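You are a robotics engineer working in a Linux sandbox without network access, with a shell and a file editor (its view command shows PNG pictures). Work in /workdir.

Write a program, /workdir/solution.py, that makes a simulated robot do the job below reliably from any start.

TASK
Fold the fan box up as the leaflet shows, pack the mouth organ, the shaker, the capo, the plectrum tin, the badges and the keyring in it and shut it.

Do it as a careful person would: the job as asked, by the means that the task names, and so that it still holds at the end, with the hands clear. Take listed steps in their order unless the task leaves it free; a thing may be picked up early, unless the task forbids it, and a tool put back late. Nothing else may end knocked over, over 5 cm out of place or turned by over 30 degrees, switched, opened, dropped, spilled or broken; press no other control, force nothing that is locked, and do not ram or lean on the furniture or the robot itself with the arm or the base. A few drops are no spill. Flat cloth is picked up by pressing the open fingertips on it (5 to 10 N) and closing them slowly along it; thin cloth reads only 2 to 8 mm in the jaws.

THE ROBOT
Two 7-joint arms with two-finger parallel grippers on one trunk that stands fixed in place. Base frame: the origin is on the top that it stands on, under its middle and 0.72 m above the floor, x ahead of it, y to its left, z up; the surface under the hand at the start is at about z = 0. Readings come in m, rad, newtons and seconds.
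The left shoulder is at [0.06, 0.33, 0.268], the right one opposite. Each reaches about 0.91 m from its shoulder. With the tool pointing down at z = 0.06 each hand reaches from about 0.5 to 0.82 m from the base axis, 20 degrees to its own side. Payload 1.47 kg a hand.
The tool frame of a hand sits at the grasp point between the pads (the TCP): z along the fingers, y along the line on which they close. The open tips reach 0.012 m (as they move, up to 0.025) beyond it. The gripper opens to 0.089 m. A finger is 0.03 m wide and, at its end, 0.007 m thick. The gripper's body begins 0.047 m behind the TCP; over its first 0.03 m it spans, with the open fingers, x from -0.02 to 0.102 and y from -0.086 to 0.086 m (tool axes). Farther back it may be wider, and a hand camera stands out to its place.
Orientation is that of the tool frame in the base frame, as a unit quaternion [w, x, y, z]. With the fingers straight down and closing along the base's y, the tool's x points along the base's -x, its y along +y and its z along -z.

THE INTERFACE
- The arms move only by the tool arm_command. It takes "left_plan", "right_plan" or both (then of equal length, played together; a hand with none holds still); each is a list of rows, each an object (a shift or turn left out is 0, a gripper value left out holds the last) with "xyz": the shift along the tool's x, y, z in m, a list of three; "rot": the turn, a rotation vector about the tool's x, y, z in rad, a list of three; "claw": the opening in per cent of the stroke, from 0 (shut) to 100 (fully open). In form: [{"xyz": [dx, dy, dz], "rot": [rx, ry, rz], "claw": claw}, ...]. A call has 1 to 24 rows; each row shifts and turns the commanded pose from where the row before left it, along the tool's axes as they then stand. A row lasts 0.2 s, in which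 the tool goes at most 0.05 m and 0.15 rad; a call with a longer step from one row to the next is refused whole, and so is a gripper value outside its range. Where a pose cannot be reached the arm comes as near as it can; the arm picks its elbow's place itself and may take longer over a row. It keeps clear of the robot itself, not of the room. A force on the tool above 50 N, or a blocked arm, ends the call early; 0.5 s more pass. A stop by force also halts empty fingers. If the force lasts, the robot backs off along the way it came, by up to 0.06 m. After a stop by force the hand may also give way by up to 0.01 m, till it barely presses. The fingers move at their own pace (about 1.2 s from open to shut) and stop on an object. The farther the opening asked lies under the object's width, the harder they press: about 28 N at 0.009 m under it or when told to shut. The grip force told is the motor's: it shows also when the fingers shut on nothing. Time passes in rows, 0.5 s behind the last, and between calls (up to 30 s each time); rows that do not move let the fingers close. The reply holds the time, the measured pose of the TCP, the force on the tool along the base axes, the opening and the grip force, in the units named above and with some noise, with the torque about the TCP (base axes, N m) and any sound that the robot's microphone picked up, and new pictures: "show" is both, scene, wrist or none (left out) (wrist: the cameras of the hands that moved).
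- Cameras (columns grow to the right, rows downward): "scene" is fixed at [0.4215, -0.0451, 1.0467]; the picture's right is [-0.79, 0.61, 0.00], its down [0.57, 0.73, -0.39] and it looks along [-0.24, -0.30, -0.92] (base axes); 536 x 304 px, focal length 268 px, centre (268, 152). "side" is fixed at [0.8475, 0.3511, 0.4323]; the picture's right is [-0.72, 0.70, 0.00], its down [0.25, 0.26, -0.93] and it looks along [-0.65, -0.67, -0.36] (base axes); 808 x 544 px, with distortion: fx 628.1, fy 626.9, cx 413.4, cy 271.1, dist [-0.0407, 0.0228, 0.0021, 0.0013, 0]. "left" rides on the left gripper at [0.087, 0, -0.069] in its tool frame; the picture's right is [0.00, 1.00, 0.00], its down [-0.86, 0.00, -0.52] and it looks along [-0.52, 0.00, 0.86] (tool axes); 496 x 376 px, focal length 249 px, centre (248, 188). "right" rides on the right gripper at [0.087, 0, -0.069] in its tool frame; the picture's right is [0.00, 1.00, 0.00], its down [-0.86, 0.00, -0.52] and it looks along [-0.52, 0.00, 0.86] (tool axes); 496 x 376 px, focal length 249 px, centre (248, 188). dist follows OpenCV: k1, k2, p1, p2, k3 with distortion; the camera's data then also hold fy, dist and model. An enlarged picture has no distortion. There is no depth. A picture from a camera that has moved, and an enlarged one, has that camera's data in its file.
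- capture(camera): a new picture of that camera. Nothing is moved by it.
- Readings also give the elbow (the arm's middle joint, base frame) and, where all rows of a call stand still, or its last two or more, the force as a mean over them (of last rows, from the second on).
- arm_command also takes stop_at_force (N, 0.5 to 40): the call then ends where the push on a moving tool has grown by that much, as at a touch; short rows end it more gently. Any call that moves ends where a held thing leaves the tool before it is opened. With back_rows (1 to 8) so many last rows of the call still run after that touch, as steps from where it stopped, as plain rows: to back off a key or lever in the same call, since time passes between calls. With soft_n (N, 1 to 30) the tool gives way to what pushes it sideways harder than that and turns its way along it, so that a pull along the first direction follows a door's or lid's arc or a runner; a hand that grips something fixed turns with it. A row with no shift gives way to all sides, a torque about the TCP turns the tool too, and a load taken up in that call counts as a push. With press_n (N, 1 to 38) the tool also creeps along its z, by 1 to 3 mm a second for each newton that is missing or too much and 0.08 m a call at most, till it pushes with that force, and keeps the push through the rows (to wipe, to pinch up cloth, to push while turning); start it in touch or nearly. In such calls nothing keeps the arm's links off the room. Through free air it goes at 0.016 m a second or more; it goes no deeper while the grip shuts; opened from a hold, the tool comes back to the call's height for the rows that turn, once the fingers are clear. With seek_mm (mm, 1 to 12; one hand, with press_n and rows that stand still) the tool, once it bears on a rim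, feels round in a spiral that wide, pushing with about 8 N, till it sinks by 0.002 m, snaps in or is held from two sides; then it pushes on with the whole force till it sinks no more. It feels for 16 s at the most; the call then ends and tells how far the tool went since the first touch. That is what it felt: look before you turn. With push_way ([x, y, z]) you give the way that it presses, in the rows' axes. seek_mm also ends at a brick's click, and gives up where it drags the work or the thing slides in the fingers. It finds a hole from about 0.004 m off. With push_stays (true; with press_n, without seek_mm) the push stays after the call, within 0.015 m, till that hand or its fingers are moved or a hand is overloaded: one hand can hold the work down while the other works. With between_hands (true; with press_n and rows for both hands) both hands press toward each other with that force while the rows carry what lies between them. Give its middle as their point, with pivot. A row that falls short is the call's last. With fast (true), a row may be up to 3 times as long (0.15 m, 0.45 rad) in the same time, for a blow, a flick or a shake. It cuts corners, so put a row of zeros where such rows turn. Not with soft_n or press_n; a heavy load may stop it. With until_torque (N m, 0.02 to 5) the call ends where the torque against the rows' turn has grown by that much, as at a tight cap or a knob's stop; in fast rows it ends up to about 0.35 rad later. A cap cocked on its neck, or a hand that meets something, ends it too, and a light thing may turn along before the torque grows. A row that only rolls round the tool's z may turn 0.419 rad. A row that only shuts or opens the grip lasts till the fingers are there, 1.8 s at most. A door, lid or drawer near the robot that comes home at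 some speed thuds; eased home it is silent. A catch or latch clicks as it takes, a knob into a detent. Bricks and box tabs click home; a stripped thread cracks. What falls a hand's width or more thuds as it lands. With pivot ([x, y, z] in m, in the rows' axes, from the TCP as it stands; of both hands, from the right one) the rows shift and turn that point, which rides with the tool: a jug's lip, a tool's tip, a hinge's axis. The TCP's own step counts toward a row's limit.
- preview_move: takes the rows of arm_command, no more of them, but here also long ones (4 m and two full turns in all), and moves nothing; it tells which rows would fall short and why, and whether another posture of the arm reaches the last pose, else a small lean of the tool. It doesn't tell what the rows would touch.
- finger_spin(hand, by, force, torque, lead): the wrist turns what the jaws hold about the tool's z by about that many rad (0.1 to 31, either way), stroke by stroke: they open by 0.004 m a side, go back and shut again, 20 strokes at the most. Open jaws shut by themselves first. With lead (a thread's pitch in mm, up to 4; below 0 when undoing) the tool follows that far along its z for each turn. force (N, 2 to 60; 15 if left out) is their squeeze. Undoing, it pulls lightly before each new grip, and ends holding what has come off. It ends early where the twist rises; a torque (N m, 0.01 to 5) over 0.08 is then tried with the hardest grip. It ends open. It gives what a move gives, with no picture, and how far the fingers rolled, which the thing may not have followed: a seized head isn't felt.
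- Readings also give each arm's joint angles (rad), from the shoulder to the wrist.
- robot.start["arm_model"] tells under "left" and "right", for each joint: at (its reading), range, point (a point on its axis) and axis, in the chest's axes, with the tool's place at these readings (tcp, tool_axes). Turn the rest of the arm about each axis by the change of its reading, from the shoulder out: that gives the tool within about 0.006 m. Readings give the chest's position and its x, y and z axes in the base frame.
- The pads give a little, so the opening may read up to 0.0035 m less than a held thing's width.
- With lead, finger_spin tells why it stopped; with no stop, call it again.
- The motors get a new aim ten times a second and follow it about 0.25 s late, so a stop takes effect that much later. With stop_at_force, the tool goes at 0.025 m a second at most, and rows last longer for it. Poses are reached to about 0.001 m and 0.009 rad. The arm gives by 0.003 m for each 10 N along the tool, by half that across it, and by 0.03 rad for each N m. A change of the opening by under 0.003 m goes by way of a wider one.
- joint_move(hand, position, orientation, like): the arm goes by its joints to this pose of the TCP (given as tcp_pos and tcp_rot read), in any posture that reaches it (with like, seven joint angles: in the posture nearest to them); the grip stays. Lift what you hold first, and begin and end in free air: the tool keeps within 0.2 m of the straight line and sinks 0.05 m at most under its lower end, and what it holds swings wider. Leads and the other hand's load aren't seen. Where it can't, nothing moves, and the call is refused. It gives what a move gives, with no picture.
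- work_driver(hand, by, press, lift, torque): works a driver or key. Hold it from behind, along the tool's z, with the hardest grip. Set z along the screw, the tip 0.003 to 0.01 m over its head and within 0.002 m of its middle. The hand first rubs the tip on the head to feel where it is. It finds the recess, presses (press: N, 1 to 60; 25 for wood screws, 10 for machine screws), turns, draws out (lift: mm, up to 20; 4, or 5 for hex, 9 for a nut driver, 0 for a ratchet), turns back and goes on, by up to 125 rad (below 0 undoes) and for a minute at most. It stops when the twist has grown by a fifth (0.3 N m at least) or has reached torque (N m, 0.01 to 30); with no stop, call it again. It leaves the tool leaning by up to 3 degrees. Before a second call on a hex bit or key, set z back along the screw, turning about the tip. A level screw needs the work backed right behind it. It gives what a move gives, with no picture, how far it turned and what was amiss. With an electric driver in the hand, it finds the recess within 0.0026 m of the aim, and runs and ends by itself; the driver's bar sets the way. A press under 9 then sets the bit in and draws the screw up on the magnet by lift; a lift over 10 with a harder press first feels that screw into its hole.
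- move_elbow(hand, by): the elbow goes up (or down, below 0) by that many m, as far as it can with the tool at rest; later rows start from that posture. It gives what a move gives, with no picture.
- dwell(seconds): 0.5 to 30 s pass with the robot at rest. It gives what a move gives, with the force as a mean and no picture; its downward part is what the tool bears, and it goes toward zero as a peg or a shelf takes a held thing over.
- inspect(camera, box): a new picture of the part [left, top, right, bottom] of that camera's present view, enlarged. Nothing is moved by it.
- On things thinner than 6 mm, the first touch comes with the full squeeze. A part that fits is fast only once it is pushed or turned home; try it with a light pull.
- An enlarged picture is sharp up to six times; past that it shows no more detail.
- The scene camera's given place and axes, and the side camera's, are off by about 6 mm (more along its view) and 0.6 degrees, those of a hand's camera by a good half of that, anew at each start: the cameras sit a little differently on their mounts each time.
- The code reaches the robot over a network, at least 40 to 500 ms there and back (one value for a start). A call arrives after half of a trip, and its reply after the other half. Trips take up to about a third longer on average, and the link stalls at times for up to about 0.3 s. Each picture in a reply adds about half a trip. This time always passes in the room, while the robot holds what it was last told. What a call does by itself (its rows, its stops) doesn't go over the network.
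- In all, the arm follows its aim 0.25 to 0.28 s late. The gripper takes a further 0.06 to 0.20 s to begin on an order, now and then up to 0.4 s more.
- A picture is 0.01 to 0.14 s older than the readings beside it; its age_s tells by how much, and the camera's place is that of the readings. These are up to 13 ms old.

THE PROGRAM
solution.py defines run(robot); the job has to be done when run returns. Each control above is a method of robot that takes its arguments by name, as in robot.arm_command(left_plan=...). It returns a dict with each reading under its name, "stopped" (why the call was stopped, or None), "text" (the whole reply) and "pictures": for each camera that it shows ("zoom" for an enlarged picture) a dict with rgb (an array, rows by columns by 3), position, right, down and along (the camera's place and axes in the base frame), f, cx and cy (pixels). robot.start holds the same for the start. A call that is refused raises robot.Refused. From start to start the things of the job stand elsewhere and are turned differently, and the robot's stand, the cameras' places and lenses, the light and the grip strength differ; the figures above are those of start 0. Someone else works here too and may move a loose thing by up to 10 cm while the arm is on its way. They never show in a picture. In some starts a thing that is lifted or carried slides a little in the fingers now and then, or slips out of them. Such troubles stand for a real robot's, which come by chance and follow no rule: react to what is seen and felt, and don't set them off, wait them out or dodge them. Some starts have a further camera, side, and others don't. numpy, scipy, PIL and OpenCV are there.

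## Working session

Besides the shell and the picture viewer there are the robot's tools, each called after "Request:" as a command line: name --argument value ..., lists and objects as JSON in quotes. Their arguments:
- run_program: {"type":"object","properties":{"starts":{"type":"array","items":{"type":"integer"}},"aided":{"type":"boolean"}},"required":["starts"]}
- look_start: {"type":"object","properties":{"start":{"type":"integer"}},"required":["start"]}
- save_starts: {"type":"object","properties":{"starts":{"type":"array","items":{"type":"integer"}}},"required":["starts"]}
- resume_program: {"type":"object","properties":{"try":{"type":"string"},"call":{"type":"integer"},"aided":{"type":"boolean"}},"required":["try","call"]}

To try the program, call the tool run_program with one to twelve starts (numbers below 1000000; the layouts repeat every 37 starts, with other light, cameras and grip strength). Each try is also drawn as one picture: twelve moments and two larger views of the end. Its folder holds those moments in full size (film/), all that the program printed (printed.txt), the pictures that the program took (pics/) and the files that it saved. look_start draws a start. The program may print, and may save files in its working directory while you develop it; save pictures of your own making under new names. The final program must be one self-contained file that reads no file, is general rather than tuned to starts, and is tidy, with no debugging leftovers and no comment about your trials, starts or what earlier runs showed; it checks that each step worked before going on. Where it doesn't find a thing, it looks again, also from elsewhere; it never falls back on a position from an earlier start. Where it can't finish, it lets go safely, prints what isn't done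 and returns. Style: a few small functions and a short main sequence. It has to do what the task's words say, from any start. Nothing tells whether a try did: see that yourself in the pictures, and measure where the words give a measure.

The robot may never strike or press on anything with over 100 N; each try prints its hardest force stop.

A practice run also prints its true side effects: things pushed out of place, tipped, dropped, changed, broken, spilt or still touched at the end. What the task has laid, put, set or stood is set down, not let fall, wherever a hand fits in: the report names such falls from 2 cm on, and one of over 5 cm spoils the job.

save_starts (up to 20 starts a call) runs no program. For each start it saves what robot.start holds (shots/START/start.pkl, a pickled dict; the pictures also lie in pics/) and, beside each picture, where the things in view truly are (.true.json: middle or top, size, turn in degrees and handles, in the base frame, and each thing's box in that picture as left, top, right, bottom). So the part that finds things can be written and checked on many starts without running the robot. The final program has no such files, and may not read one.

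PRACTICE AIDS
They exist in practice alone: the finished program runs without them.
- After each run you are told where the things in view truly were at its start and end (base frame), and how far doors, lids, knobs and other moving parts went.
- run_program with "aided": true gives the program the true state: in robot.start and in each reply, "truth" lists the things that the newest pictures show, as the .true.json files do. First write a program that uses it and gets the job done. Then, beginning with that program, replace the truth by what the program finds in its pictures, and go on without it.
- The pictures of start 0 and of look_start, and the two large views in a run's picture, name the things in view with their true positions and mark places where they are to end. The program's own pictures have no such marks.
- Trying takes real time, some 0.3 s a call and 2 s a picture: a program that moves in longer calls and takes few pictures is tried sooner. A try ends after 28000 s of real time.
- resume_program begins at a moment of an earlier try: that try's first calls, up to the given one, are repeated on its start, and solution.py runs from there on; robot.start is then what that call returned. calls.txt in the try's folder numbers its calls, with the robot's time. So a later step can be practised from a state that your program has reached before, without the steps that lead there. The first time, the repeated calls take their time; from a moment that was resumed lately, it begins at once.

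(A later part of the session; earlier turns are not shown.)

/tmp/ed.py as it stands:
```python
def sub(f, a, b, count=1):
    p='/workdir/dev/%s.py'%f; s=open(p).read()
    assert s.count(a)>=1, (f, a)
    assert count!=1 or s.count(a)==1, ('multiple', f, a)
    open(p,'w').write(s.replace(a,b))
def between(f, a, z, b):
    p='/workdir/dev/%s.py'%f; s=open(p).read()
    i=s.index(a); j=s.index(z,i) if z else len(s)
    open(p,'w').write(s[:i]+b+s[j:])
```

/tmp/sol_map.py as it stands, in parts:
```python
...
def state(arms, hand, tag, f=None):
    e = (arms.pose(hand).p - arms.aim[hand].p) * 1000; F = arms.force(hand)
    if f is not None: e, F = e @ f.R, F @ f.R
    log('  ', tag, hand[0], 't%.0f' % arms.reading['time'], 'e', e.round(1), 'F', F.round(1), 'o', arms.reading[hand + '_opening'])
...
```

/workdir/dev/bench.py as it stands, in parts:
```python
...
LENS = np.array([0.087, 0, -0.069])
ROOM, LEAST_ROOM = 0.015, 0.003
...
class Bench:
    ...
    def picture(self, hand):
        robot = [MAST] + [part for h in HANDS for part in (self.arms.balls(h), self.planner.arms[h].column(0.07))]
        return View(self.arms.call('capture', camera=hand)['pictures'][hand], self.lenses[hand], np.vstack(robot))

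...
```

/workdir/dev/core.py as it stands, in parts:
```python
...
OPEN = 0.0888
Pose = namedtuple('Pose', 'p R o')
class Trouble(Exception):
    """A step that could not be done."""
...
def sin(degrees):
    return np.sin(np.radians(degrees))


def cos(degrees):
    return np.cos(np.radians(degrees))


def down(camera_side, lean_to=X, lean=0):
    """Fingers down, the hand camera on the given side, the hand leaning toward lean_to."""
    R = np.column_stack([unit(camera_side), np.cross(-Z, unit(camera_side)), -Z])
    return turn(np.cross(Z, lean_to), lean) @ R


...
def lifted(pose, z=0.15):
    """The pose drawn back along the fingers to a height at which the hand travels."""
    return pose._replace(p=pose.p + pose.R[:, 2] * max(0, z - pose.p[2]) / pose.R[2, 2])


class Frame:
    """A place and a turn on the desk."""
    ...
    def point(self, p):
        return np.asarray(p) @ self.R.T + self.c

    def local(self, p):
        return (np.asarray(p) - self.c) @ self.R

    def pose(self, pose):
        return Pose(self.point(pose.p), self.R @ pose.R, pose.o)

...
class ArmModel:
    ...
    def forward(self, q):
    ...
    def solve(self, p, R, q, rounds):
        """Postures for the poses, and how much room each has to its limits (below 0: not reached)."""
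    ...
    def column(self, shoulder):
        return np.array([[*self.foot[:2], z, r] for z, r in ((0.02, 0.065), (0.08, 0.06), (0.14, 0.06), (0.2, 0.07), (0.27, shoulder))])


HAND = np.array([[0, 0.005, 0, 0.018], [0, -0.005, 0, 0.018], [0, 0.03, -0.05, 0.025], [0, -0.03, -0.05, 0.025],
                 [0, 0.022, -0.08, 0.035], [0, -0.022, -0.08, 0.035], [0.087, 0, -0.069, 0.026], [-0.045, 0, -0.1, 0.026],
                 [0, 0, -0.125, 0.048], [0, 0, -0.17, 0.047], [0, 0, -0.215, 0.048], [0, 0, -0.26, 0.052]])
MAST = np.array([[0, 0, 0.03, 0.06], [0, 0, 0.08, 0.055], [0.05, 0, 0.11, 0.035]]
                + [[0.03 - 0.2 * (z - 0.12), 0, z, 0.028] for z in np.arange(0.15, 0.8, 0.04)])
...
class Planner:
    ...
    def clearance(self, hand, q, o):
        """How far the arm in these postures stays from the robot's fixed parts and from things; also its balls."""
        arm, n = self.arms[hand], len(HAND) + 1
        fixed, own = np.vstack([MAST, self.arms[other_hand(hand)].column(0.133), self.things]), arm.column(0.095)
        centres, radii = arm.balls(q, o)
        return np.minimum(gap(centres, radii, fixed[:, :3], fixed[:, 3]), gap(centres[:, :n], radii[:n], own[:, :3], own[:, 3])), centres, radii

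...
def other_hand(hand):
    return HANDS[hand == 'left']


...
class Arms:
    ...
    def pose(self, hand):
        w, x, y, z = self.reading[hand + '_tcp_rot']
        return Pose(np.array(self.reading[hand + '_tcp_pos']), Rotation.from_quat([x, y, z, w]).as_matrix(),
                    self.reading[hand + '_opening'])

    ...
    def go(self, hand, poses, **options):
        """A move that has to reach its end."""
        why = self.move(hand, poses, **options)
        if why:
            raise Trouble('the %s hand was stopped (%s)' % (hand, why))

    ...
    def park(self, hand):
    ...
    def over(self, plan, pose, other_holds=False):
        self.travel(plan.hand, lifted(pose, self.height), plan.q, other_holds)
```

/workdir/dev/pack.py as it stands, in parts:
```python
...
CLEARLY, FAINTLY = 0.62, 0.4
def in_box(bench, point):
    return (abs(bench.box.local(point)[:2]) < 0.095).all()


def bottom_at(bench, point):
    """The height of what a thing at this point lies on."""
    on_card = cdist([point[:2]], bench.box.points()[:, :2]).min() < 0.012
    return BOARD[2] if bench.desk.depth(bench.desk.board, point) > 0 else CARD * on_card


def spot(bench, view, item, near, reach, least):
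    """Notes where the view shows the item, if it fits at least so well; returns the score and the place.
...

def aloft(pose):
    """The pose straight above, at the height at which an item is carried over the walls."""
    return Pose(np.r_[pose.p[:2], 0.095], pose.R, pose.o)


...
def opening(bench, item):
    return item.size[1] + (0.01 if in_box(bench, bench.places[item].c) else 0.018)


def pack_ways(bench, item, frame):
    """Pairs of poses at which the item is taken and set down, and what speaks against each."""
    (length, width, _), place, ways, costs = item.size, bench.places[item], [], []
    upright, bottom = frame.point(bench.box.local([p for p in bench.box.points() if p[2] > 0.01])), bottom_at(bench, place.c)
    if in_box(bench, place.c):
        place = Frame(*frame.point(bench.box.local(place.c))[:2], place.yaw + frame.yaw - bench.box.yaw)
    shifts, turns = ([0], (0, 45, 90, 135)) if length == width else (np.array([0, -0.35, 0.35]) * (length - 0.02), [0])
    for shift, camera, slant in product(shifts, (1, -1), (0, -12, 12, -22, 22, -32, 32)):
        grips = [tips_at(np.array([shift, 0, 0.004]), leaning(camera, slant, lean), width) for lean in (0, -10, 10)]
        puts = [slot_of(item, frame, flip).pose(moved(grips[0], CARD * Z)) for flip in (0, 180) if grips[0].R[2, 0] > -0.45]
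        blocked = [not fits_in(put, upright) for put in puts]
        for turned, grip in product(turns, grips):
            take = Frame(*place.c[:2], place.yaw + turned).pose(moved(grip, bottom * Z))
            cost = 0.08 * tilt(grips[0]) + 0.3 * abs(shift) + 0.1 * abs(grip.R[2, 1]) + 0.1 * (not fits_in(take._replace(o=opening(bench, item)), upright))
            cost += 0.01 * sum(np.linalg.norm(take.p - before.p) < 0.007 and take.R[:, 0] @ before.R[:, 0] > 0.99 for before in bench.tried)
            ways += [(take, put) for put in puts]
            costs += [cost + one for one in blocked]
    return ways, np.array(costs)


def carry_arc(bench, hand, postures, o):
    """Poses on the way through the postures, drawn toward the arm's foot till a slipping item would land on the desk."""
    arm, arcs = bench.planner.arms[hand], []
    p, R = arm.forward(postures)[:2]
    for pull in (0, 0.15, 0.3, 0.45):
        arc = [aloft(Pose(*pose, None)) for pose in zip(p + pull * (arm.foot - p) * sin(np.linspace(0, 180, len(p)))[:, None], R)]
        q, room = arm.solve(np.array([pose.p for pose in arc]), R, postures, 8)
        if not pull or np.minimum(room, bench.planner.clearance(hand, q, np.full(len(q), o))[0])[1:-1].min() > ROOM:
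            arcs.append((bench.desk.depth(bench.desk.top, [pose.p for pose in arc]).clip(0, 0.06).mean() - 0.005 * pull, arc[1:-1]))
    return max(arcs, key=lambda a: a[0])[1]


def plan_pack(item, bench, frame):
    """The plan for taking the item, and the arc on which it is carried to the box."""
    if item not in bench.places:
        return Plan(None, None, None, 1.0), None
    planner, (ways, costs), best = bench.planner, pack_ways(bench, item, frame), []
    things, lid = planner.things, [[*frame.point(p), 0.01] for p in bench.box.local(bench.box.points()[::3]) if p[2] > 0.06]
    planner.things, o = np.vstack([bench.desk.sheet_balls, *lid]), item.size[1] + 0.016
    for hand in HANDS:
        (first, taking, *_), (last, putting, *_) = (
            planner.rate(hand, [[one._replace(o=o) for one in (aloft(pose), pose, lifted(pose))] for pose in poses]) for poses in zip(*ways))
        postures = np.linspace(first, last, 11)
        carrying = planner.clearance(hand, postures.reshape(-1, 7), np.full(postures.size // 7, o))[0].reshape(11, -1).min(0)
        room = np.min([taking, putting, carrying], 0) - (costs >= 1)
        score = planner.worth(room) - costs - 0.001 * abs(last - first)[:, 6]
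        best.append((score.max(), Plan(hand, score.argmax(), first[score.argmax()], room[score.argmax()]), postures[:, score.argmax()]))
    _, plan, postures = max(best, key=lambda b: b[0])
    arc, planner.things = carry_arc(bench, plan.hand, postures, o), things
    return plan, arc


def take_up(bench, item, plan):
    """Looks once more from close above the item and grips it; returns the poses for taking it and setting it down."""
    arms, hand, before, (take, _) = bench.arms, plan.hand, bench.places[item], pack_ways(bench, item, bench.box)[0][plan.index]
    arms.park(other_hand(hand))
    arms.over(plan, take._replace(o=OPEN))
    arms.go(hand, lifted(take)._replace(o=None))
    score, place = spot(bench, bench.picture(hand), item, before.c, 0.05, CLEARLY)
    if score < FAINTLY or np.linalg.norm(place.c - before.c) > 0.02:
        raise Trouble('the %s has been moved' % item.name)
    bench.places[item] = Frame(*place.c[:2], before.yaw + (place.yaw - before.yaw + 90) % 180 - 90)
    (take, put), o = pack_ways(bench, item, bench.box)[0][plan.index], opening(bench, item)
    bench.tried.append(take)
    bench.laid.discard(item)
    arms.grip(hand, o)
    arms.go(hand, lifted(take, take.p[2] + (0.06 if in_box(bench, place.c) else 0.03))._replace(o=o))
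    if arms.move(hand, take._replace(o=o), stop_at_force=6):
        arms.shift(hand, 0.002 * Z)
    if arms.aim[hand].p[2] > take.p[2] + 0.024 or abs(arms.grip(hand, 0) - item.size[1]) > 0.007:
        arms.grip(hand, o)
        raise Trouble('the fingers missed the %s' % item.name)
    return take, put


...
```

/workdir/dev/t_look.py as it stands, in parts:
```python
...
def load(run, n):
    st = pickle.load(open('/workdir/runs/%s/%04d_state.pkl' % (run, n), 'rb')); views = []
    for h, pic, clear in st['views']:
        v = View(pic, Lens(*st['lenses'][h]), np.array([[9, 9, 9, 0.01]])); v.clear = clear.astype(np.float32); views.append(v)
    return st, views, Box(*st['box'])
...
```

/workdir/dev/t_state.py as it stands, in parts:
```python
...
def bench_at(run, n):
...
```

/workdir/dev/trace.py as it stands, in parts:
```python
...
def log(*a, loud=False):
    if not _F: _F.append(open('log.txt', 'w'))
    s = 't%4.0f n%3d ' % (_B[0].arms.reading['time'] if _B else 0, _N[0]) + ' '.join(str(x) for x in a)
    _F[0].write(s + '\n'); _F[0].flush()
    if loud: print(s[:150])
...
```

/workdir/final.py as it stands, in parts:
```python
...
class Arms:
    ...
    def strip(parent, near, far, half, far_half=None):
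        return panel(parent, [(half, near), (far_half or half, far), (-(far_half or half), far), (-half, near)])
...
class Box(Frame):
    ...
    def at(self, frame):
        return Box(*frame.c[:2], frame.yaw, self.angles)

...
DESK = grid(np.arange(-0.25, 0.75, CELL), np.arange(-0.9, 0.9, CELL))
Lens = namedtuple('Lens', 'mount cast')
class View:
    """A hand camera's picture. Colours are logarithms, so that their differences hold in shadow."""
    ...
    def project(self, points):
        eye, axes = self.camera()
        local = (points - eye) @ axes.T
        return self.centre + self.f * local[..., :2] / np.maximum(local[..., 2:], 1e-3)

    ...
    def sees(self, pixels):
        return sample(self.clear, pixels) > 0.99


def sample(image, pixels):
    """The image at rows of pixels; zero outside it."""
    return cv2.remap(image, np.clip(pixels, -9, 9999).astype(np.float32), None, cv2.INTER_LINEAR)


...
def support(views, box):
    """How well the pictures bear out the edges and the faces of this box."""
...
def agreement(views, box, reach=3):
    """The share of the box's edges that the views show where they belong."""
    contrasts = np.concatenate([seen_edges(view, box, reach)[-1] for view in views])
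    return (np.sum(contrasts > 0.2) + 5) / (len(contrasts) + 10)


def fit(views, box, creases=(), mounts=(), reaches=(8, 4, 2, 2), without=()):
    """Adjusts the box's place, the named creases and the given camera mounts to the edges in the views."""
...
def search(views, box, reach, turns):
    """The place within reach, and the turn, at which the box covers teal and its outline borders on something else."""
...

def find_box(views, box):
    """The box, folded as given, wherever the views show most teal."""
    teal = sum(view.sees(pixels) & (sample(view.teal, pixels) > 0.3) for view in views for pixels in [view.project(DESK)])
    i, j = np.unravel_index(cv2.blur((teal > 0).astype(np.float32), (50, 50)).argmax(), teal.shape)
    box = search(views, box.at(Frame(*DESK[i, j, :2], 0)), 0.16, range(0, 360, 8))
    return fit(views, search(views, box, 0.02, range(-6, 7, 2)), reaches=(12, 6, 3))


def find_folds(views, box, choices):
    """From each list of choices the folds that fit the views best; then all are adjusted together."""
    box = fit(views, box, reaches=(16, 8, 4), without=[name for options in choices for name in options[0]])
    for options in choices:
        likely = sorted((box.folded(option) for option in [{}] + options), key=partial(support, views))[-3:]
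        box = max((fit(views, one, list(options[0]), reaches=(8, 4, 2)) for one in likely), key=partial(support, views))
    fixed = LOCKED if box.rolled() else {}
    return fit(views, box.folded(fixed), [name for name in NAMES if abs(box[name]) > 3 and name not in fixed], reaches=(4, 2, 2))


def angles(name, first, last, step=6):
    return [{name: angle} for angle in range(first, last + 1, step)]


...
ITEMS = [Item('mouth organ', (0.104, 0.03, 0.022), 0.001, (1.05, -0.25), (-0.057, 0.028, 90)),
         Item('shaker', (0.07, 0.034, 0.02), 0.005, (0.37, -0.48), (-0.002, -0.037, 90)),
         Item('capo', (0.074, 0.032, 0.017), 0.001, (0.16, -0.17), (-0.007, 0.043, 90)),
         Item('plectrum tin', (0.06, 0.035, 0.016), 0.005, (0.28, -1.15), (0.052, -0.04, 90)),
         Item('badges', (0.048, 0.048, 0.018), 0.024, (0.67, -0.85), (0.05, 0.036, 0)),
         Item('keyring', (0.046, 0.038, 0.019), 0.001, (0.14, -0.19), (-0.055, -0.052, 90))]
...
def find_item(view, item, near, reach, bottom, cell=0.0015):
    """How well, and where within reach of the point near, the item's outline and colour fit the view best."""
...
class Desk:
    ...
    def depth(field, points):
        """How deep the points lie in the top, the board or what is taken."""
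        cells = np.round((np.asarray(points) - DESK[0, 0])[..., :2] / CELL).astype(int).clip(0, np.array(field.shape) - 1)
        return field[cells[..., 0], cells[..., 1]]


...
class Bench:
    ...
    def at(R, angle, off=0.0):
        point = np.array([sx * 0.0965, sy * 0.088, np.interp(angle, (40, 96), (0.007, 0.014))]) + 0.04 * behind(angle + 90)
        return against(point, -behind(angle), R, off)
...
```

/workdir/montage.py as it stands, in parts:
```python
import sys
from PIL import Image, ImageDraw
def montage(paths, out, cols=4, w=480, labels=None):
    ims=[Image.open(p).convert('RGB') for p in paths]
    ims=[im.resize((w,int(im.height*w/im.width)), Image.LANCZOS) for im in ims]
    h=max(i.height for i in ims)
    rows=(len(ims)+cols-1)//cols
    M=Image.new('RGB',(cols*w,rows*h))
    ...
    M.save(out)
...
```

```bash
cd /workdir; ls runs/066_start8/pics | tail -130 | head -40 | tr '\n' ' '; echo; sed -n '660,692p' runs/066_start8/calls.txt | cut -c1-100; ls runs/066_start8/pics | wc -l; ls runs/066_start4/pics | wc -l
```

```text
724_left.json 724_left.png 733_left.json 733_left.png 734_right.json 734_right.png 737_left.json 737_left.png 739_left.json 739_left.png 741_left.json 741_left.png 744_right.json 744_right.png 746_right.json 746_right.png 748_right.json 748_right.png 752_left.json 752_left.png 753_right.json 753_right.png 755_left.json 755_left.png 758_left.json 758_left.png 760_left.json 760_left.png 763_right.json 763_right.png 765_right.json 765_right.png 767_right.json 767_right.png 771_left.json 771_left.png 772_right.json 772_right.png 774_left.json 774_left.png 
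660 1222.0 s arm_command
661 1222.1 s capture
662 1224.1 s arm_command
663 1225.5 s arm_command
664 1227.3 s arm_command
665 1228.7 s arm_command
666 1233.7 s arm_command
667 1233.8 s capture
668 1238.7 s arm_command
669 1241.8 s arm_command
670 1243.0 s arm_command
671 1244.8 s arm_command
672 1247.3 s joint_move
673 1249.4 s joint_move
674 1252.3 s joint_move
675 1252.3 s capture
676 1252.5 s capture
677 1258.7 s joint_move
678 1260.3 s arm_command
679 1260.4 s capture
680 1262.4 s joint_move
681 1262.5 s capture
682 1266.1 s joint_move
683 1266.2 s capture
684 1268.6 s joint_move
685 1270.8 s joint_move
686 1270.9 s capture
687 1272.9 s joint_move
688 1273.0 s capture
689 1276.6 s joint_move
690 1276.6 s capture
691 1279.0 s joint_move
692 1293.8 s joint_move
406
346
```

```bash
cd /workdir; ls runs/066_start8/pics | grep png | awk -F_ '$1>=660 && $1<=692' | tr '\n' ' '; P=runs/066_start8/pics; python3 montage.py /tmp/m.png 3 440 $(ls $P/*.png | awk -F'[/_]' '$5>=667 && $5<=692'); ls runs/066_start4/pics | grep png | awk -F_ '$1>=627 && $1<=684' | tr '\n' ' '; P=runs/066_start4/pics; python3 montage.py /tmp/m2.png 3 440 $(ls $P/*.png | awk -F'[/_]' '$5>=629 && $5<=642 || $5>=675 && $5<=684')
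```

```text
661_left.png 665_left.png 680_left.png 681_right.png 683_right.png 686_right.png 632_left.png 633_right.png 635_left.png 638_left.png 646_right.png 650_right.png 661_left.png 662_right.png 665_left.png 671_right.png 674_right.png 682_left.png 683_right.png 
```

View /tmp/m.png

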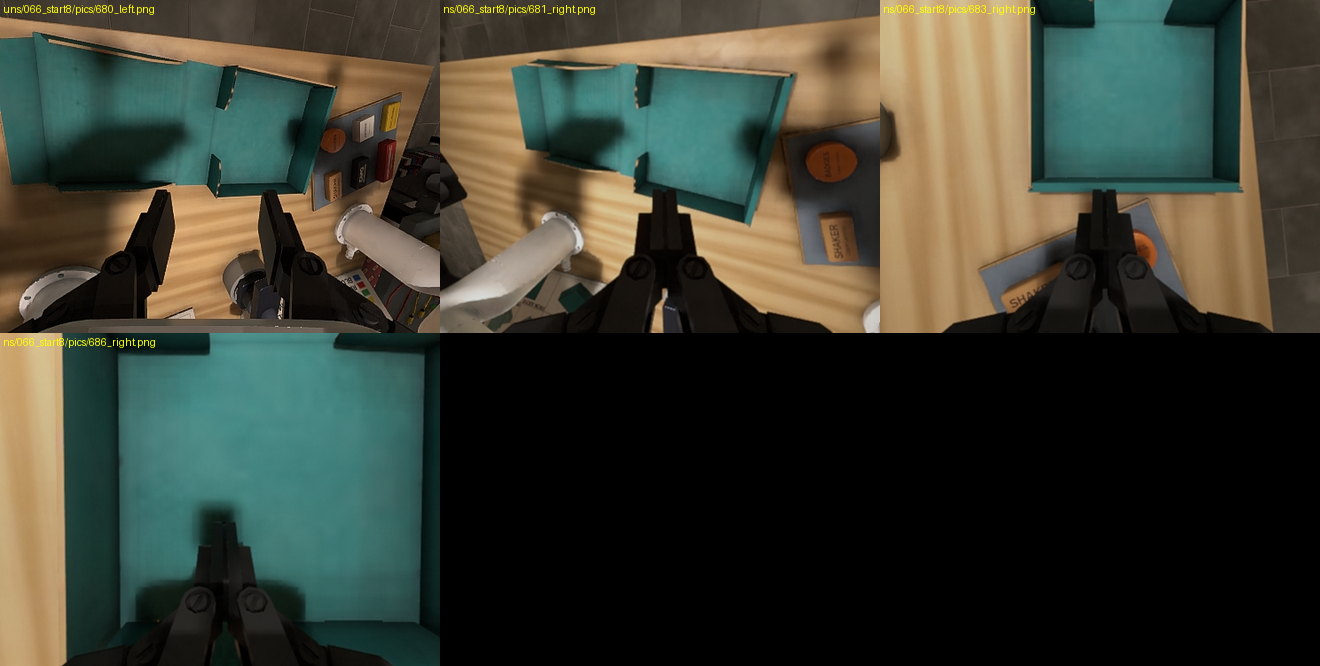

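View /tmp/m2.png

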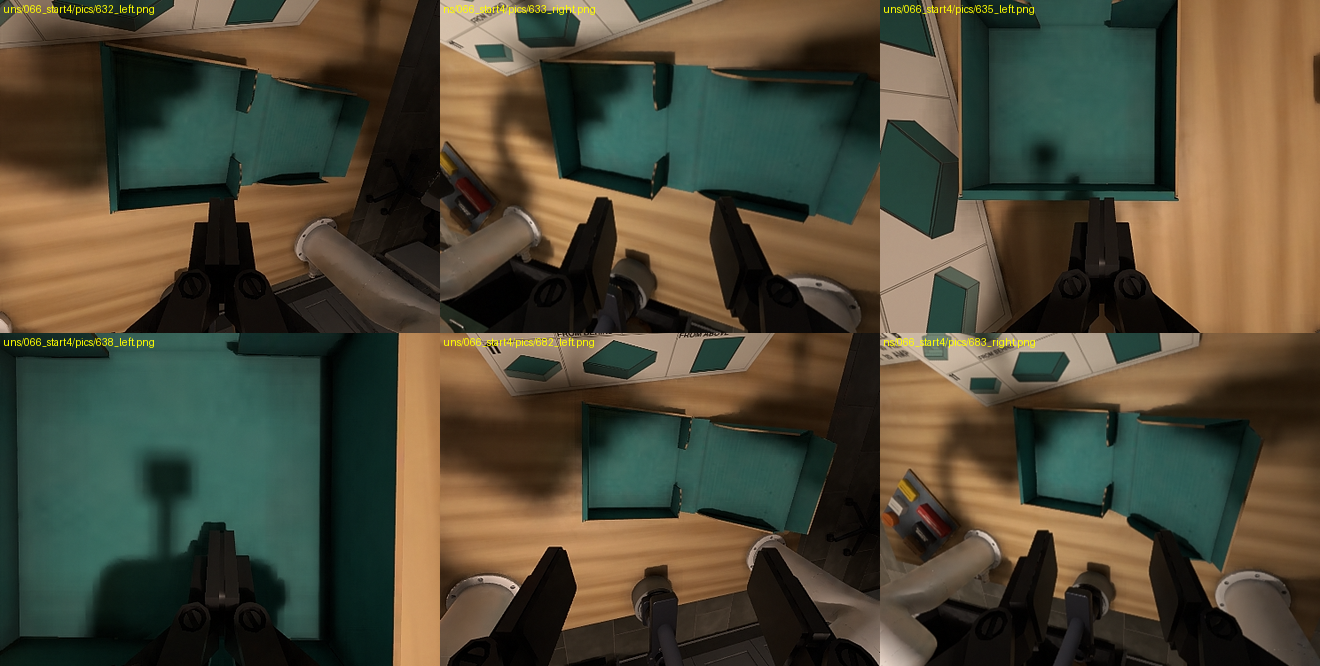

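```bash
cd /workdir; cat >> dev/t_state.py <<'E'
def pic_files(run):
    """my call number -> picture file"""
    caps = [int(l.split()[0]) + 1 for l in open('/workdir/runs/%s/calls.txt' % run) if l.strip().endswith('capture')]
    files = sorted((f for f in glob.glob('/workdir/runs/%s/pics/*.png' % run) if int(os.path.basename(f).split('_')[0]) > 0), key=lambda f: int(os.path.basename(f).split('_')[0]))
    assert len(caps) == len(files), (len(caps), len(files))
    return dict(zip(caps, files))
def view_of(run, n, bench):
    import re
    f = pic_files(run)[n]; hand = f.split('_')[-1][:-4]; j = json.load(open(f[:-4] + '.json'))
    pic = {k: np.array(v) if isinstance(v, list) else v for k, v in j.items()}; pic['rgb'] = cv2.imread(f)[..., ::-1].copy()
    line = [l for l in open('/workdir/runs/%s/moves.txt' % run) if int(l.split()[0][1:]) <= n][-1]
    o = float(re.findall(r' o(-?[0-9.]+)', line)[hand == 'right'])
    C = np.array([[0, 1, 0], [-0.857, 0, -0.515], [-0.515, 0, 0.857]]); R = np.array([pic['right'], pic['down'], pic['along']]).T @ C
    p = pic['position'] - R @ LENS; local = HAND[:, :3].copy(); local[:4, 1] += o * np.array([0.5, -0.5, 0.37, -0.37])
    balls = np.vstack([MAST, np.c_[p + local @ R.T, HAND[:, 3]]] + [a.column(0.07) for a in bench.planner.arms.values()])
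    return View(pic, Lens(*bench.state['lenses'][hand]), balls)
E
cat > /tmp/d8.py <<'E'
exec(open('/workdir/dev/t_state.py').read())
for run, a, z, out in (('066_start8', 668, 692, '/tmp/m.png'), ('066_start4', 629, 642, '/tmp/m2.png')):
    fs = {n: f for n, f in pic_files(run).items() if a <= n <= z}; print(fs.keys())
    os.system('python3 /workdir/montage.py %s 3 440 %s' % (out, ' '.join(fs.values())))
print(open(f'{list(fs.values())[0][:-4]}.json').read()[:400])
E
python3 /tmp/d8.py
```

```text
dict_keys([668, 676, 677, 680, 682, 684, 687, 689, 691])
dict_keys([630, 635, 641])
{"position": [0.1205, 0.5609, 0.3298], "right": [-0.4979, -0.8673, 0.0005], "down": [-0.8561, 0.4916, 0.1599], "along": [-0.139, 0.0792, -0.9872], "f": 249.4, "cx": 248.0, "cy": 188.0, "age_s": 0.025}
```

View /tmp/m.png

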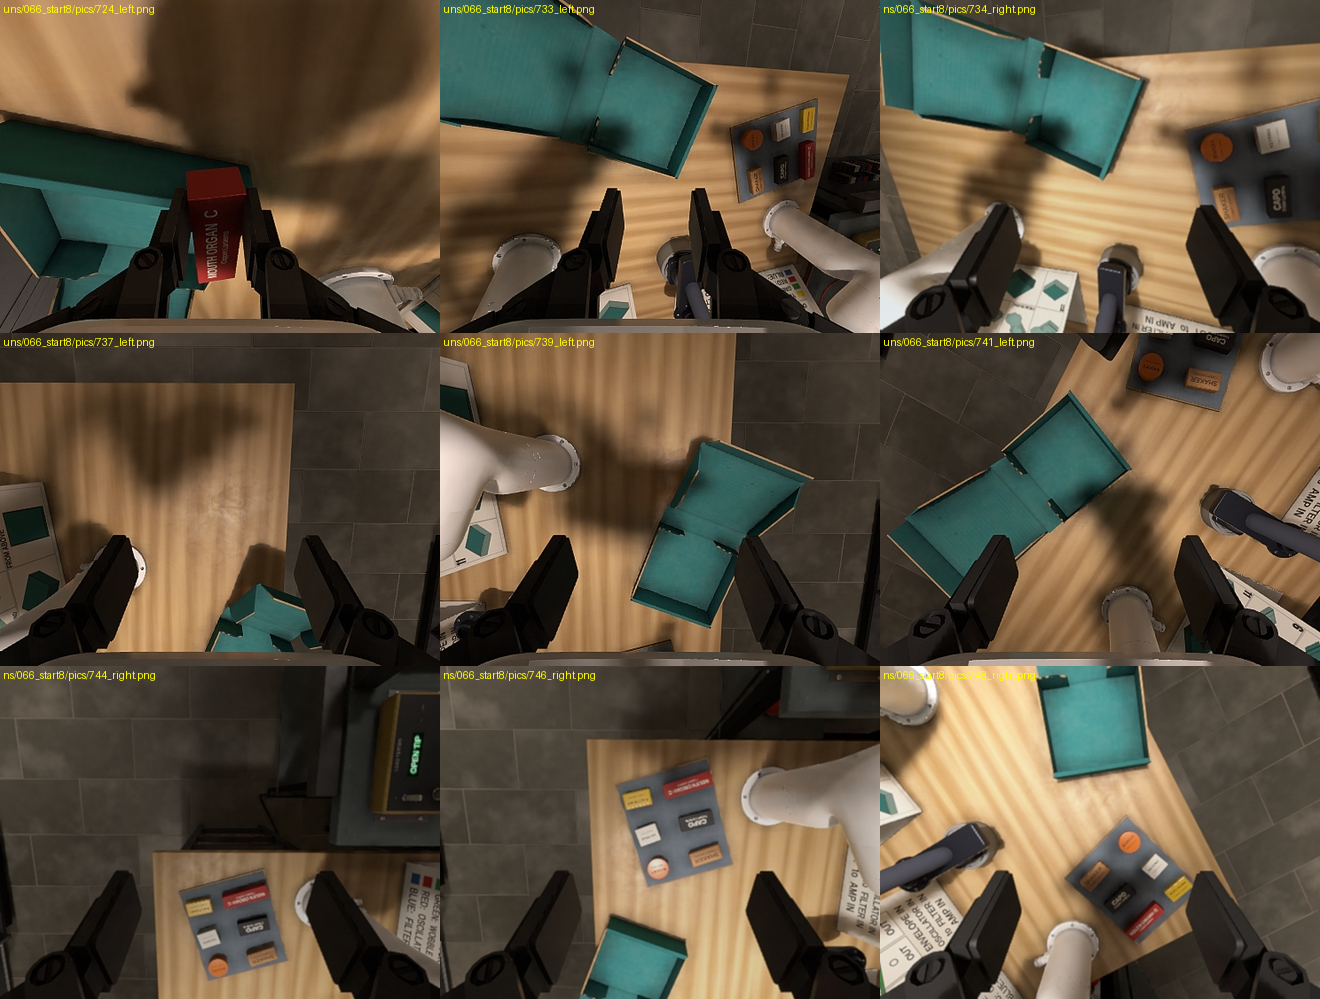

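View /tmp/m2.png

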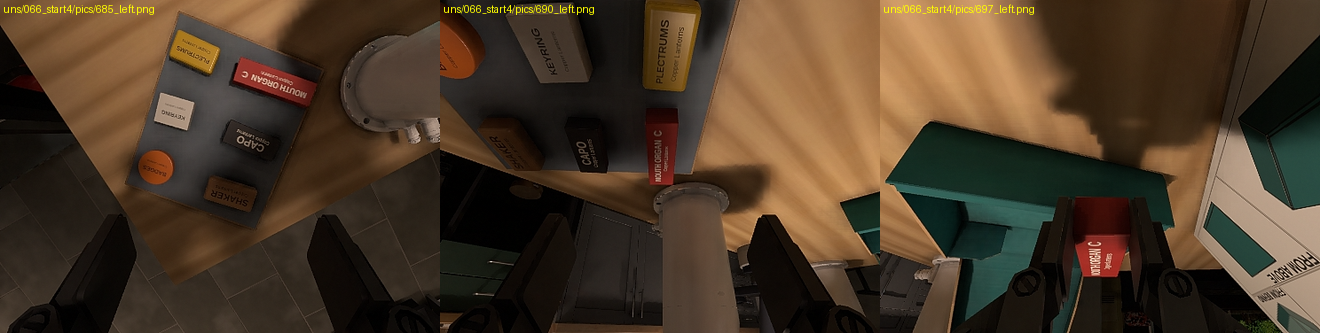

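```bash
cd /workdir; cat > /tmp/d8.py <<'E'
exec(open('/workdir/dev/t_state.py').read())
ims = []
for run, n, place, idx, npic in (('066_start8', 655, (0.245,-0.352,18.0), 159, 668), ('066_start4', 629, (0.153,0.480,42.0), 169, 641), ('066_start4', 670, (0.152,0.480,42.0), 169, 682)):
    b = bench_at(run, n); item = ITEMS[0]; b.places[item] = Frame(*place)
    plan, arc = plan_pack(item, b, b.box)
    take, put = pack_ways(b, item, b.box)[0][plan.index]
    t = b.truth['mouth organ']; true = Frame(*t['centre'][:2], t['yaw'])
    corners = true.point([(x * 0.052, y * 0.015, 0.008 + z * 0.022) for z in (0, 1) for x, y in ((1, 1), (1, -1), (-1, -1), (-1, 1))])
    inhand = (corners - take.p) @ take.R
    print(run, plan.index, idx, 'take', take.p.round(3), 'tilt', np.degrees(np.arccos(-take.R[2, 2])).round(), 'in item frame', true.local(take.p).round(3))
    print('  low', [round((pose.p + inhand @ pose.R.T)[:, 2].min(), 3) for pose in [aloft(take), *arc, aloft(put)]])
    v = view_of(run, npic, b); im = v.picture['rgb'].copy(); pose = aloft(put)
    px = v.project(pose.p + inhand @ pose.R.T).round().astype(int)
    for i in range(4):
        for a, c in ((i, (i + 1) % 4), (4 + i, 4 + (i + 1) % 4), (i, i + 4)): cv2.line(im, tuple(px[a]), tuple(px[c]), (255, 255, 0), 1)
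    ims.append(im)
cv2.imwrite('/tmp/m.png', np.hstack(ims)[..., ::-1])
E
python3 /tmp/d8.py;  grep -E "^n(66[2-9]) " runs/066_start8/moves.txt | cut -c1-100; grep -E "^n(63[6-9]|64[0-2]) " runs/066_start4/moves.txt | cut -c1-100
```

```text
066_start8 159 159 take [ 0.277 -0.337  0.043] tilt 16.0 in item frame [0.036 0.005 0.043]
  low [np.float64(0.06), np.float64(0.055), np.float64(0.05), np.float64(0.046), np.float64(0.043), np.float64(0.043), np.float64(0.044), np.float64(0.046), np.float64(0.049), np.float64(0.053), np.float64(0.058)]
066_start4 157 169 take [0.179 0.503 0.039] tilt 12.0 in item frame [ 0.052 -0.001  0.039]
  low [np.float64(0.064), np.float64(0.06), np.float64(0.057), np.float64(0.055), np.float64(0.053), np.float64(0.053), np.float64(0.053), np.float64(0.055), np.float64(0.057), np.float64(0.06), np.float64(0.064)]
066_start4 157 169 take [0.178 0.503 0.039] tilt 12.0 in item frame [ 0.052 -0.001  0.039]
  low [np.float64(0.064), np.float64(0.06), np.float64(0.058), np.float64(0.056), np.float64(0.054), np.float64(0.054), np.float64(0.054), np.float64(0.056), np.float64(0.058), np.float64(0.061), np.float64(0.064)]
n662 t1224 arm_c ['l1'] l p[ 0.2917 -0.3124  0.1501] F[-0.12 -0.09  0.22] o0.0490 | r p[ 0.3299 -0.4
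n663 t1226 arm_c ['l3'] l p[ 0.2841 -0.3305  0.0732] F[-0.2 -0.2 -0.9] o0.0490 | r p[ 0.3299 -0.48  
n664 t1227 arm_c ['l2'] l p[ 0.2777 -0.3392  0.0435] F[0.5 0.3 0. ] o0.0490 | r p[ 0.3299 -0.48    0
n665 t1229 arm_c ['l1'] l p[ 0.2779 -0.339   0.0434] F[ 0.12 -0.17  0.17] o0.0323 | r p[ 0.3299 -0.4
n666 t1234 arm_c ['l22'] l p[ 0.261  -0.0119  0.0944] F[ 0.8 -0.2 -0.7] o0.0316 | r p[ 0.3299 -0.48 
n668 t1239 arm_c ['l21'] l p[ 0.2756 -0.3376  0.0946] F[ 0.   0.1 -0.4] o0.0316 | r p[ 0.3299 -0.48 
n669 t1242 arm_c ['l2'] l p[ 0.2767 -0.3385  0.044 ] F[ 0.7 -0.2  0.3] o0.0316 | r p[ 0.3299 -0.48  
n636 t1478 arm_c ['l3'] l p[0.1894 0.5148 0.0702] F[-0.2 -0.4 -0.3] o0.0477 | r p[ 0.3295 -0.4802  0
n637 t1480 arm_c ['l2'] l p[0.1819 0.5061 0.0404] F[ 0.  -0.6  0.1] o0.0477 | r p[ 0.3295 -0.4801  0
n638 t1482 arm_c ['l1'] l p[0.1822 0.5064 0.0407] F[0.22 0.06 0.2 ] o0.0302 | r p[ 0.3295 -0.4802  0
n639 t1488 arm_c ['l24'] l p[0.3794 0.0479 0.0946] F[ 1.2 -0.3  0.1] o0.0302 | r p[ 0.3295 -0.4802  
n641 t1494 arm_c ['l23'] l p[0.1816 0.5077 0.0952] F[ 0.2  0.4 -0.1] o0.0302 | r p[ 0.3295 -0.4801  
n642 t1497 arm_c ['l2'] l p[0.1807 0.5057 0.0411] F[-0.2 -0.6 -1.1] o0.0302 | r p[ 0.3295 -0.4802  0Traceback (most recent call last):
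  File "/tmp/d8.py", line 12, in <module>
    v = view_of(run, npic, b); im = v.picture['rgb'].copy(); pose = aloft(put)
  File "<string>", line 29, in view_of
KeyError: 682
```

View /tmp/m.png

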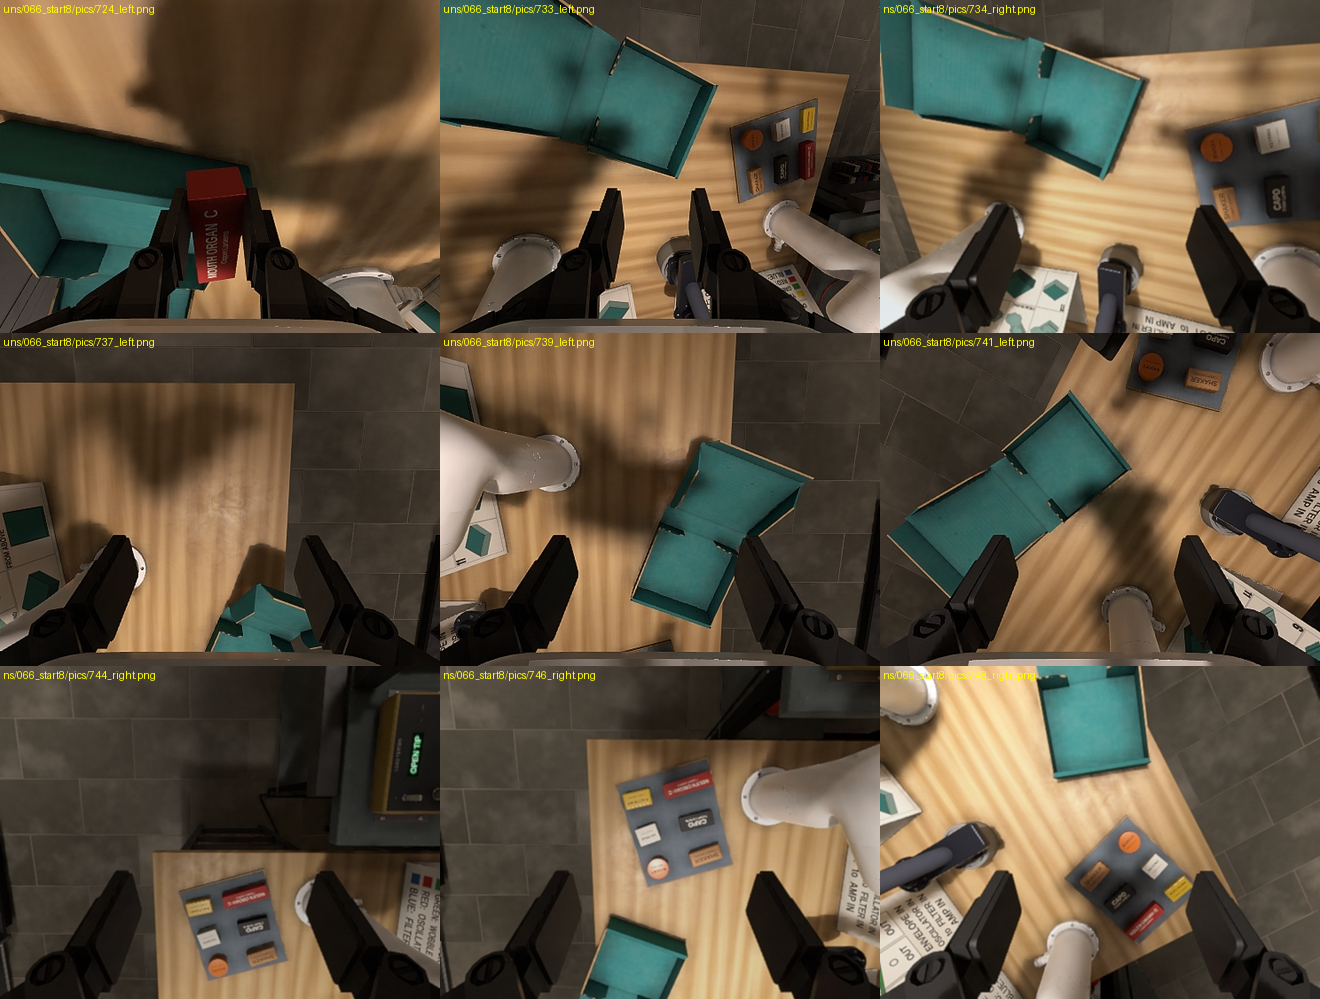

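```bash
cd /workdir; cat > /tmp/d8.py <<'E'
exec(open('/workdir/dev/t_state.py').read())
run = '066_start8'; b = bench_at(run, 655)
views = [view_of(run, n, b) for n in (676, 677, 680, 682, 684, 687, 689, 691)]
true = b.box.at(Frame(0.36, 0.079, -21))
print({k: round(v) for k, v in b.box.angles.items()})
for vs in (views[:2], views):
    print('true', agreement(vs, true), support(vs, true), fit(vs, true), agreement(vs, find_folds(vs, true, ())))
    teal = sum(view.sees(pixels) & (sample(view.teal, pixels) > 0.3) for view in vs for pixels in [view.project(DESK)])
    i, j = np.unravel_index(cv2.blur((teal > 0).astype(np.float32), (50, 50)).argmax(), teal.shape); print('peak', DESK[i, j])
    s = search(vs, b.box.at(Frame(*DESK[i, j, :2], 0)), 0.16, range(0, 360, 8)); print('search', s)
    f = find_box(vs, b.box); print('found', f, agreement(vs, f), support(vs, f))
E
python3 /tmp/d8.py
```

```text
{'floor': 0, 'front wall': 90, 'rim': 85, 'inner wall': 95, 'back wall': 26, 'lid': 16, 'flap': 39, 'right side': 90, 'right front ear': 90, 'right back ear': 82, 'right wing': 98, 'left side': 90, 'left front ear': 90, 'left back ear': 86, 'left wing': 106}
true 0.9385665529010239 481.9422138816413 (0.361, 0.078, -21) 0.9290123456790124
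peak [0.47  0.465 0.   ]
search (0.438, 0.305, 160)
found (0.429, 0.292, 165) 0.3477088948787062 198.78756643907283
true 0.8761804826862539 1010.623915123474 (0.360, 0.078, -21) 0.9058341862845445
peak [0.465 0.335 0.   ]
search (0.433, 0.271, 160)
found (0.425, 0.256, 160) 0.3382978723404255 330.4094150210427
```

```bash
cd /workdir; cat > /tmp/e1.py <<'E'
exec(open('/tmp/ed.py').read())
between('see', "def find_box(views, box):", "def find_folds", '''def find_box(views, box):
    """The box, folded as given, round its last place or wherever the views show most teal."""
    teal = sum(view.sees(pixels) & (sample(view.teal, pixels) > 0.3) for view in views for pixels in [view.project(DESK)])
    i, j = np.unravel_index(cv2.blur((teal > 0).astype(np.float32), (50, 50)).argmax(), teal.shape)
    rough = [search(views, one, 0.16, range(0, 360, 8)) for one in (box, box.at(Frame(*DESK[i, j, :2], 0)))]
    return max((fit(views, search(views, one, 0.02, range(-6, 7, 2)), reaches=(12, 6, 3)) for one in rough), key=partial(support, views))


''')
sub('pack', "return Pose(np.r_[pose.p[:2], 0.095], pose.R, pose.o)", "return Pose(np.r_[pose.p[:2], 0.105 + more], pose.R, pose.o)")
sub('pack', "def aloft(pose):", "def aloft(pose, more=0.0):")
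between('pack', "def carry_arc", "def plan_pack", '''def carry_arc(bench, hand, postures, o):
    """Poses on the way through the postures: higher where the item tilts, and drawn toward the arm's foot
    till a slipping item would land on the desk."""
    arm, arcs = bench.planner.arms[hand], []
    p, R = arm.forward(postures)[:2]
    dips, bow = 0.09 * np.linalg.norm(R[:, 2] - R[0, 2], axis=1), sin(np.linspace(0, 180, len(p)))[:, None]
    for pull in (0, 0.15, 0.3, 0.45):
        arc = [aloft(Pose(point, turned, None), dip) for point, turned, dip in zip(p + pull * bow * (arm.foot - p), R, dips)]
        q, room = arm.solve(np.array([pose.p for pose in arc]), R, postures, 8)
        if not pull or np.minimum(room, bench.planner.clearance(hand, q, np.full(len(q), o))[0])[1:-1].min() > ROOM:
            arcs.append((bench.desk.depth(bench.desk.top, [pose.p for pose in arc]).clip(0, 0.06).mean() - 0.005 * pull, arc[1:-1]))
    return max(arcs, key=lambda a: a[0])[1]


''')
sub('pack', "0.3 * abs(shift)", "0.5 * abs(shift)")
between('pack', "def take_up", "    bench.tried.append(take)", '''def make_sure(bench, item, hand):
    """Looks from close above whether the item still lies between the fingers. Its end face may pass for
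    more of its top, so the place along it is taken less strictly."""
    before, R = bench.places[item], bench.arms.aim[hand].R
    score, place = find_item(bench.picture(hand), item, before.c, 0.05, bottom_at(bench, before.c) + 0.021 * on_top(bench, item))
    turned = abs((place.yaw - before.yaw + 90) % 180 - 90)
    if score < FAINTLY or turned > 13 or (abs((place.c - before.c) @ R[:, :2]) > (0.022, 0.008)).any():
        raise Trouble('the %s has been moved' % item.name)


def take_up(bench, item, plan):
    """Grips the item; returns the poses at which it is taken and is to be set down."""
    arms, hand, (take, put), o = bench.arms, plan.hand, pack_ways(bench, item, bench.box)[0][plan.index], opening(bench, item)
    arms.park(other_hand(hand))
    arms.over(plan, take._replace(o=OPEN))
    arms.go(hand, lifted(take)._replace(o=None))
    make_sure(bench, item, hand)
''')
E
python3 /tmp/e1.py; sed -n '/^def spot/,/^def seek/p;/^def take_up/,/^def set_down/p' dev/pack.py
```

```text
def spot(bench, view, item, near, reach, least):
    """Notes where the view shows the item, if it fits at least so well; returns the score and the place.
    An item that has not been set down in the box may have fallen on top of the others."""
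    bottoms = [bottom_at(bench, near)] + [0.021] * bool(in_box(bench, near) and bench.laid and item not in bench.laid)
    score, place = max((find_item(view, item, near, reach, bottom) for bottom in bottoms), key=lambda sighting: sighting[0])
    if score > least:
        bench.places[item] = place
    return score, place


def seek(bench, item):
def take_up(bench, item, plan):
    """Grips the item; returns the poses at which it is taken and is to be set down."""
    arms, hand, (take, put), o = bench.arms, plan.hand, pack_ways(bench, item, bench.box)[0][plan.index], opening(bench, item)
    arms.park(other_hand(hand))
    arms.over(plan, take._replace(o=OPEN))
    arms.go(hand, lifted(take)._replace(o=None))
    make_sure(bench, item, hand)
    bench.tried.append(take)
    bench.laid.discard(item)
    arms.grip(hand, o)
    arms.go(hand, lifted(take, take.p[2] + (0.06 if in_box(bench, place.c) else 0.03))._replace(o=o))
    if arms.move(hand, take._replace(o=o), stop_at_force=6):
        arms.shift(hand, 0.002 * Z)
    if arms.aim[hand].p[2] > take.p[2] + 0.024 or abs(arms.grip(hand, 0) - item.size[1]) > 0.007:
        arms.grip(hand, o)
        raise Trouble('the fingers missed the %s' % item.name)
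    return take, put


def set_down(arms, hand, pose):
```

```bash
cd /workdir; cat > /tmp/e1.py <<'E'
exec(open('/tmp/ed.py').read())
sub('pack', "find_item(bench.picture(hand), item, before.c, 0.05, bottom_at(bench, before.c) + 0.021 * on_top(bench, item))", "spot(bench, bench.picture(hand), item, before.c, 0.05, 1)")
sub('pack', """    make_sure(bench, item, hand)
    bench.tried.append(take)
""", """    bench.tried.append(take)
    make_sure(bench, item, hand)
""")
sub('pack', "(0.06 if in_box(bench, place.c) else 0.03)", "(0.06 if in_box(bench, take.p) else 0.03)")
E
python3 /tmp/e1.py; cat > /tmp/st.py <<'E'
import glob, re, numpy as np
rows = []
for f in sorted(glob.glob('/workdir/runs/06[56]_start*/log.txt')):
    L = open(f).read().split('\n')
    for i, l in enumerate(L):
        m = re.search(r'take (.*) (left|right) ', l)
        if m:
            key = 'item ' + m.group(1)
            get = lambda x: (float(re.search(r' (-?\d\.\d\d) \(', x).group(1)), eval(x[x.index('('):x.index(')') + 1]), eval(x[x.index('['):x.index(']') + 1]))
            far = [x for x in L[:i] if key in x][-1]; near = [x for x in L[i:] if key in x][0]
            (sf, pf, tf), (sn, pn, tn) = get(far), get(near); a = np.radians(pf[2]); R = np.array([[np.cos(a), np.sin(a)], [-np.sin(a), np.cos(a)]])
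            rows.append((f.split('/')[3], m.group(1), sf, sn, (R @ np.subtract(pf[:2], tf[:2]) * 1000).round(), (R @ np.subtract(pn[:2], tn[:2]) * 1000).round(), (R @ np.subtract(pn[:2], pf[:2]) * 1000).round(), (pn[2] - pf[2] + 90) % 180 - 90))
print(len(rows), 'far', np.percentile([abs(r[4]) for r in rows], [50, 90, 100], axis=0).T, 'near', np.percentile([abs(r[5]) for r in rows], [50, 90, 100], axis=0).T)
for r in rows:
    if abs(r[6]).max() > 5 or abs(r[7]) > 6 or r[3] < 0.55 or abs(r[4]).max() > 4: print(*r)
E
python3 /tmp/st.py
```

```text
126 far [[1. 2. 6.]
 [1. 2. 7.]] near [[ 1.   3.5 18. ]
 [ 1.   2.   3. ]]
066_start12 capo 0.8 0.63 [-6. -2.] [2. 1.] [8. 3.] 0.0
066_start12 badges 0.8 0.77 [4. 7.] [-1. -2.] [-5. -9.] 0.0
066_start4 mouth organ 0.82 0.68 [1. 0.] [17. -0.] [16. -0.] 0.0
066_start4 mouth organ 0.81 0.7 [ 1. -0.] [17. -1.] [16. -0.] 0.0
066_start4 mouth organ 0.8 0.71 [1. 0.] [17.  0.] [16. -0.] 0.0
066_start4 mouth organ 0.81 0.69 [1. 1.] [17.  0.] [16. -0.] 0.0
066_start4 mouth organ 0.81 0.7 [0. 1.] [18.  1.] [18. -0.] 0.0
066_start4 mouth organ 0.8 0.7 [-0. -0.] [18. -0.] [18. -0.] 0.0
```

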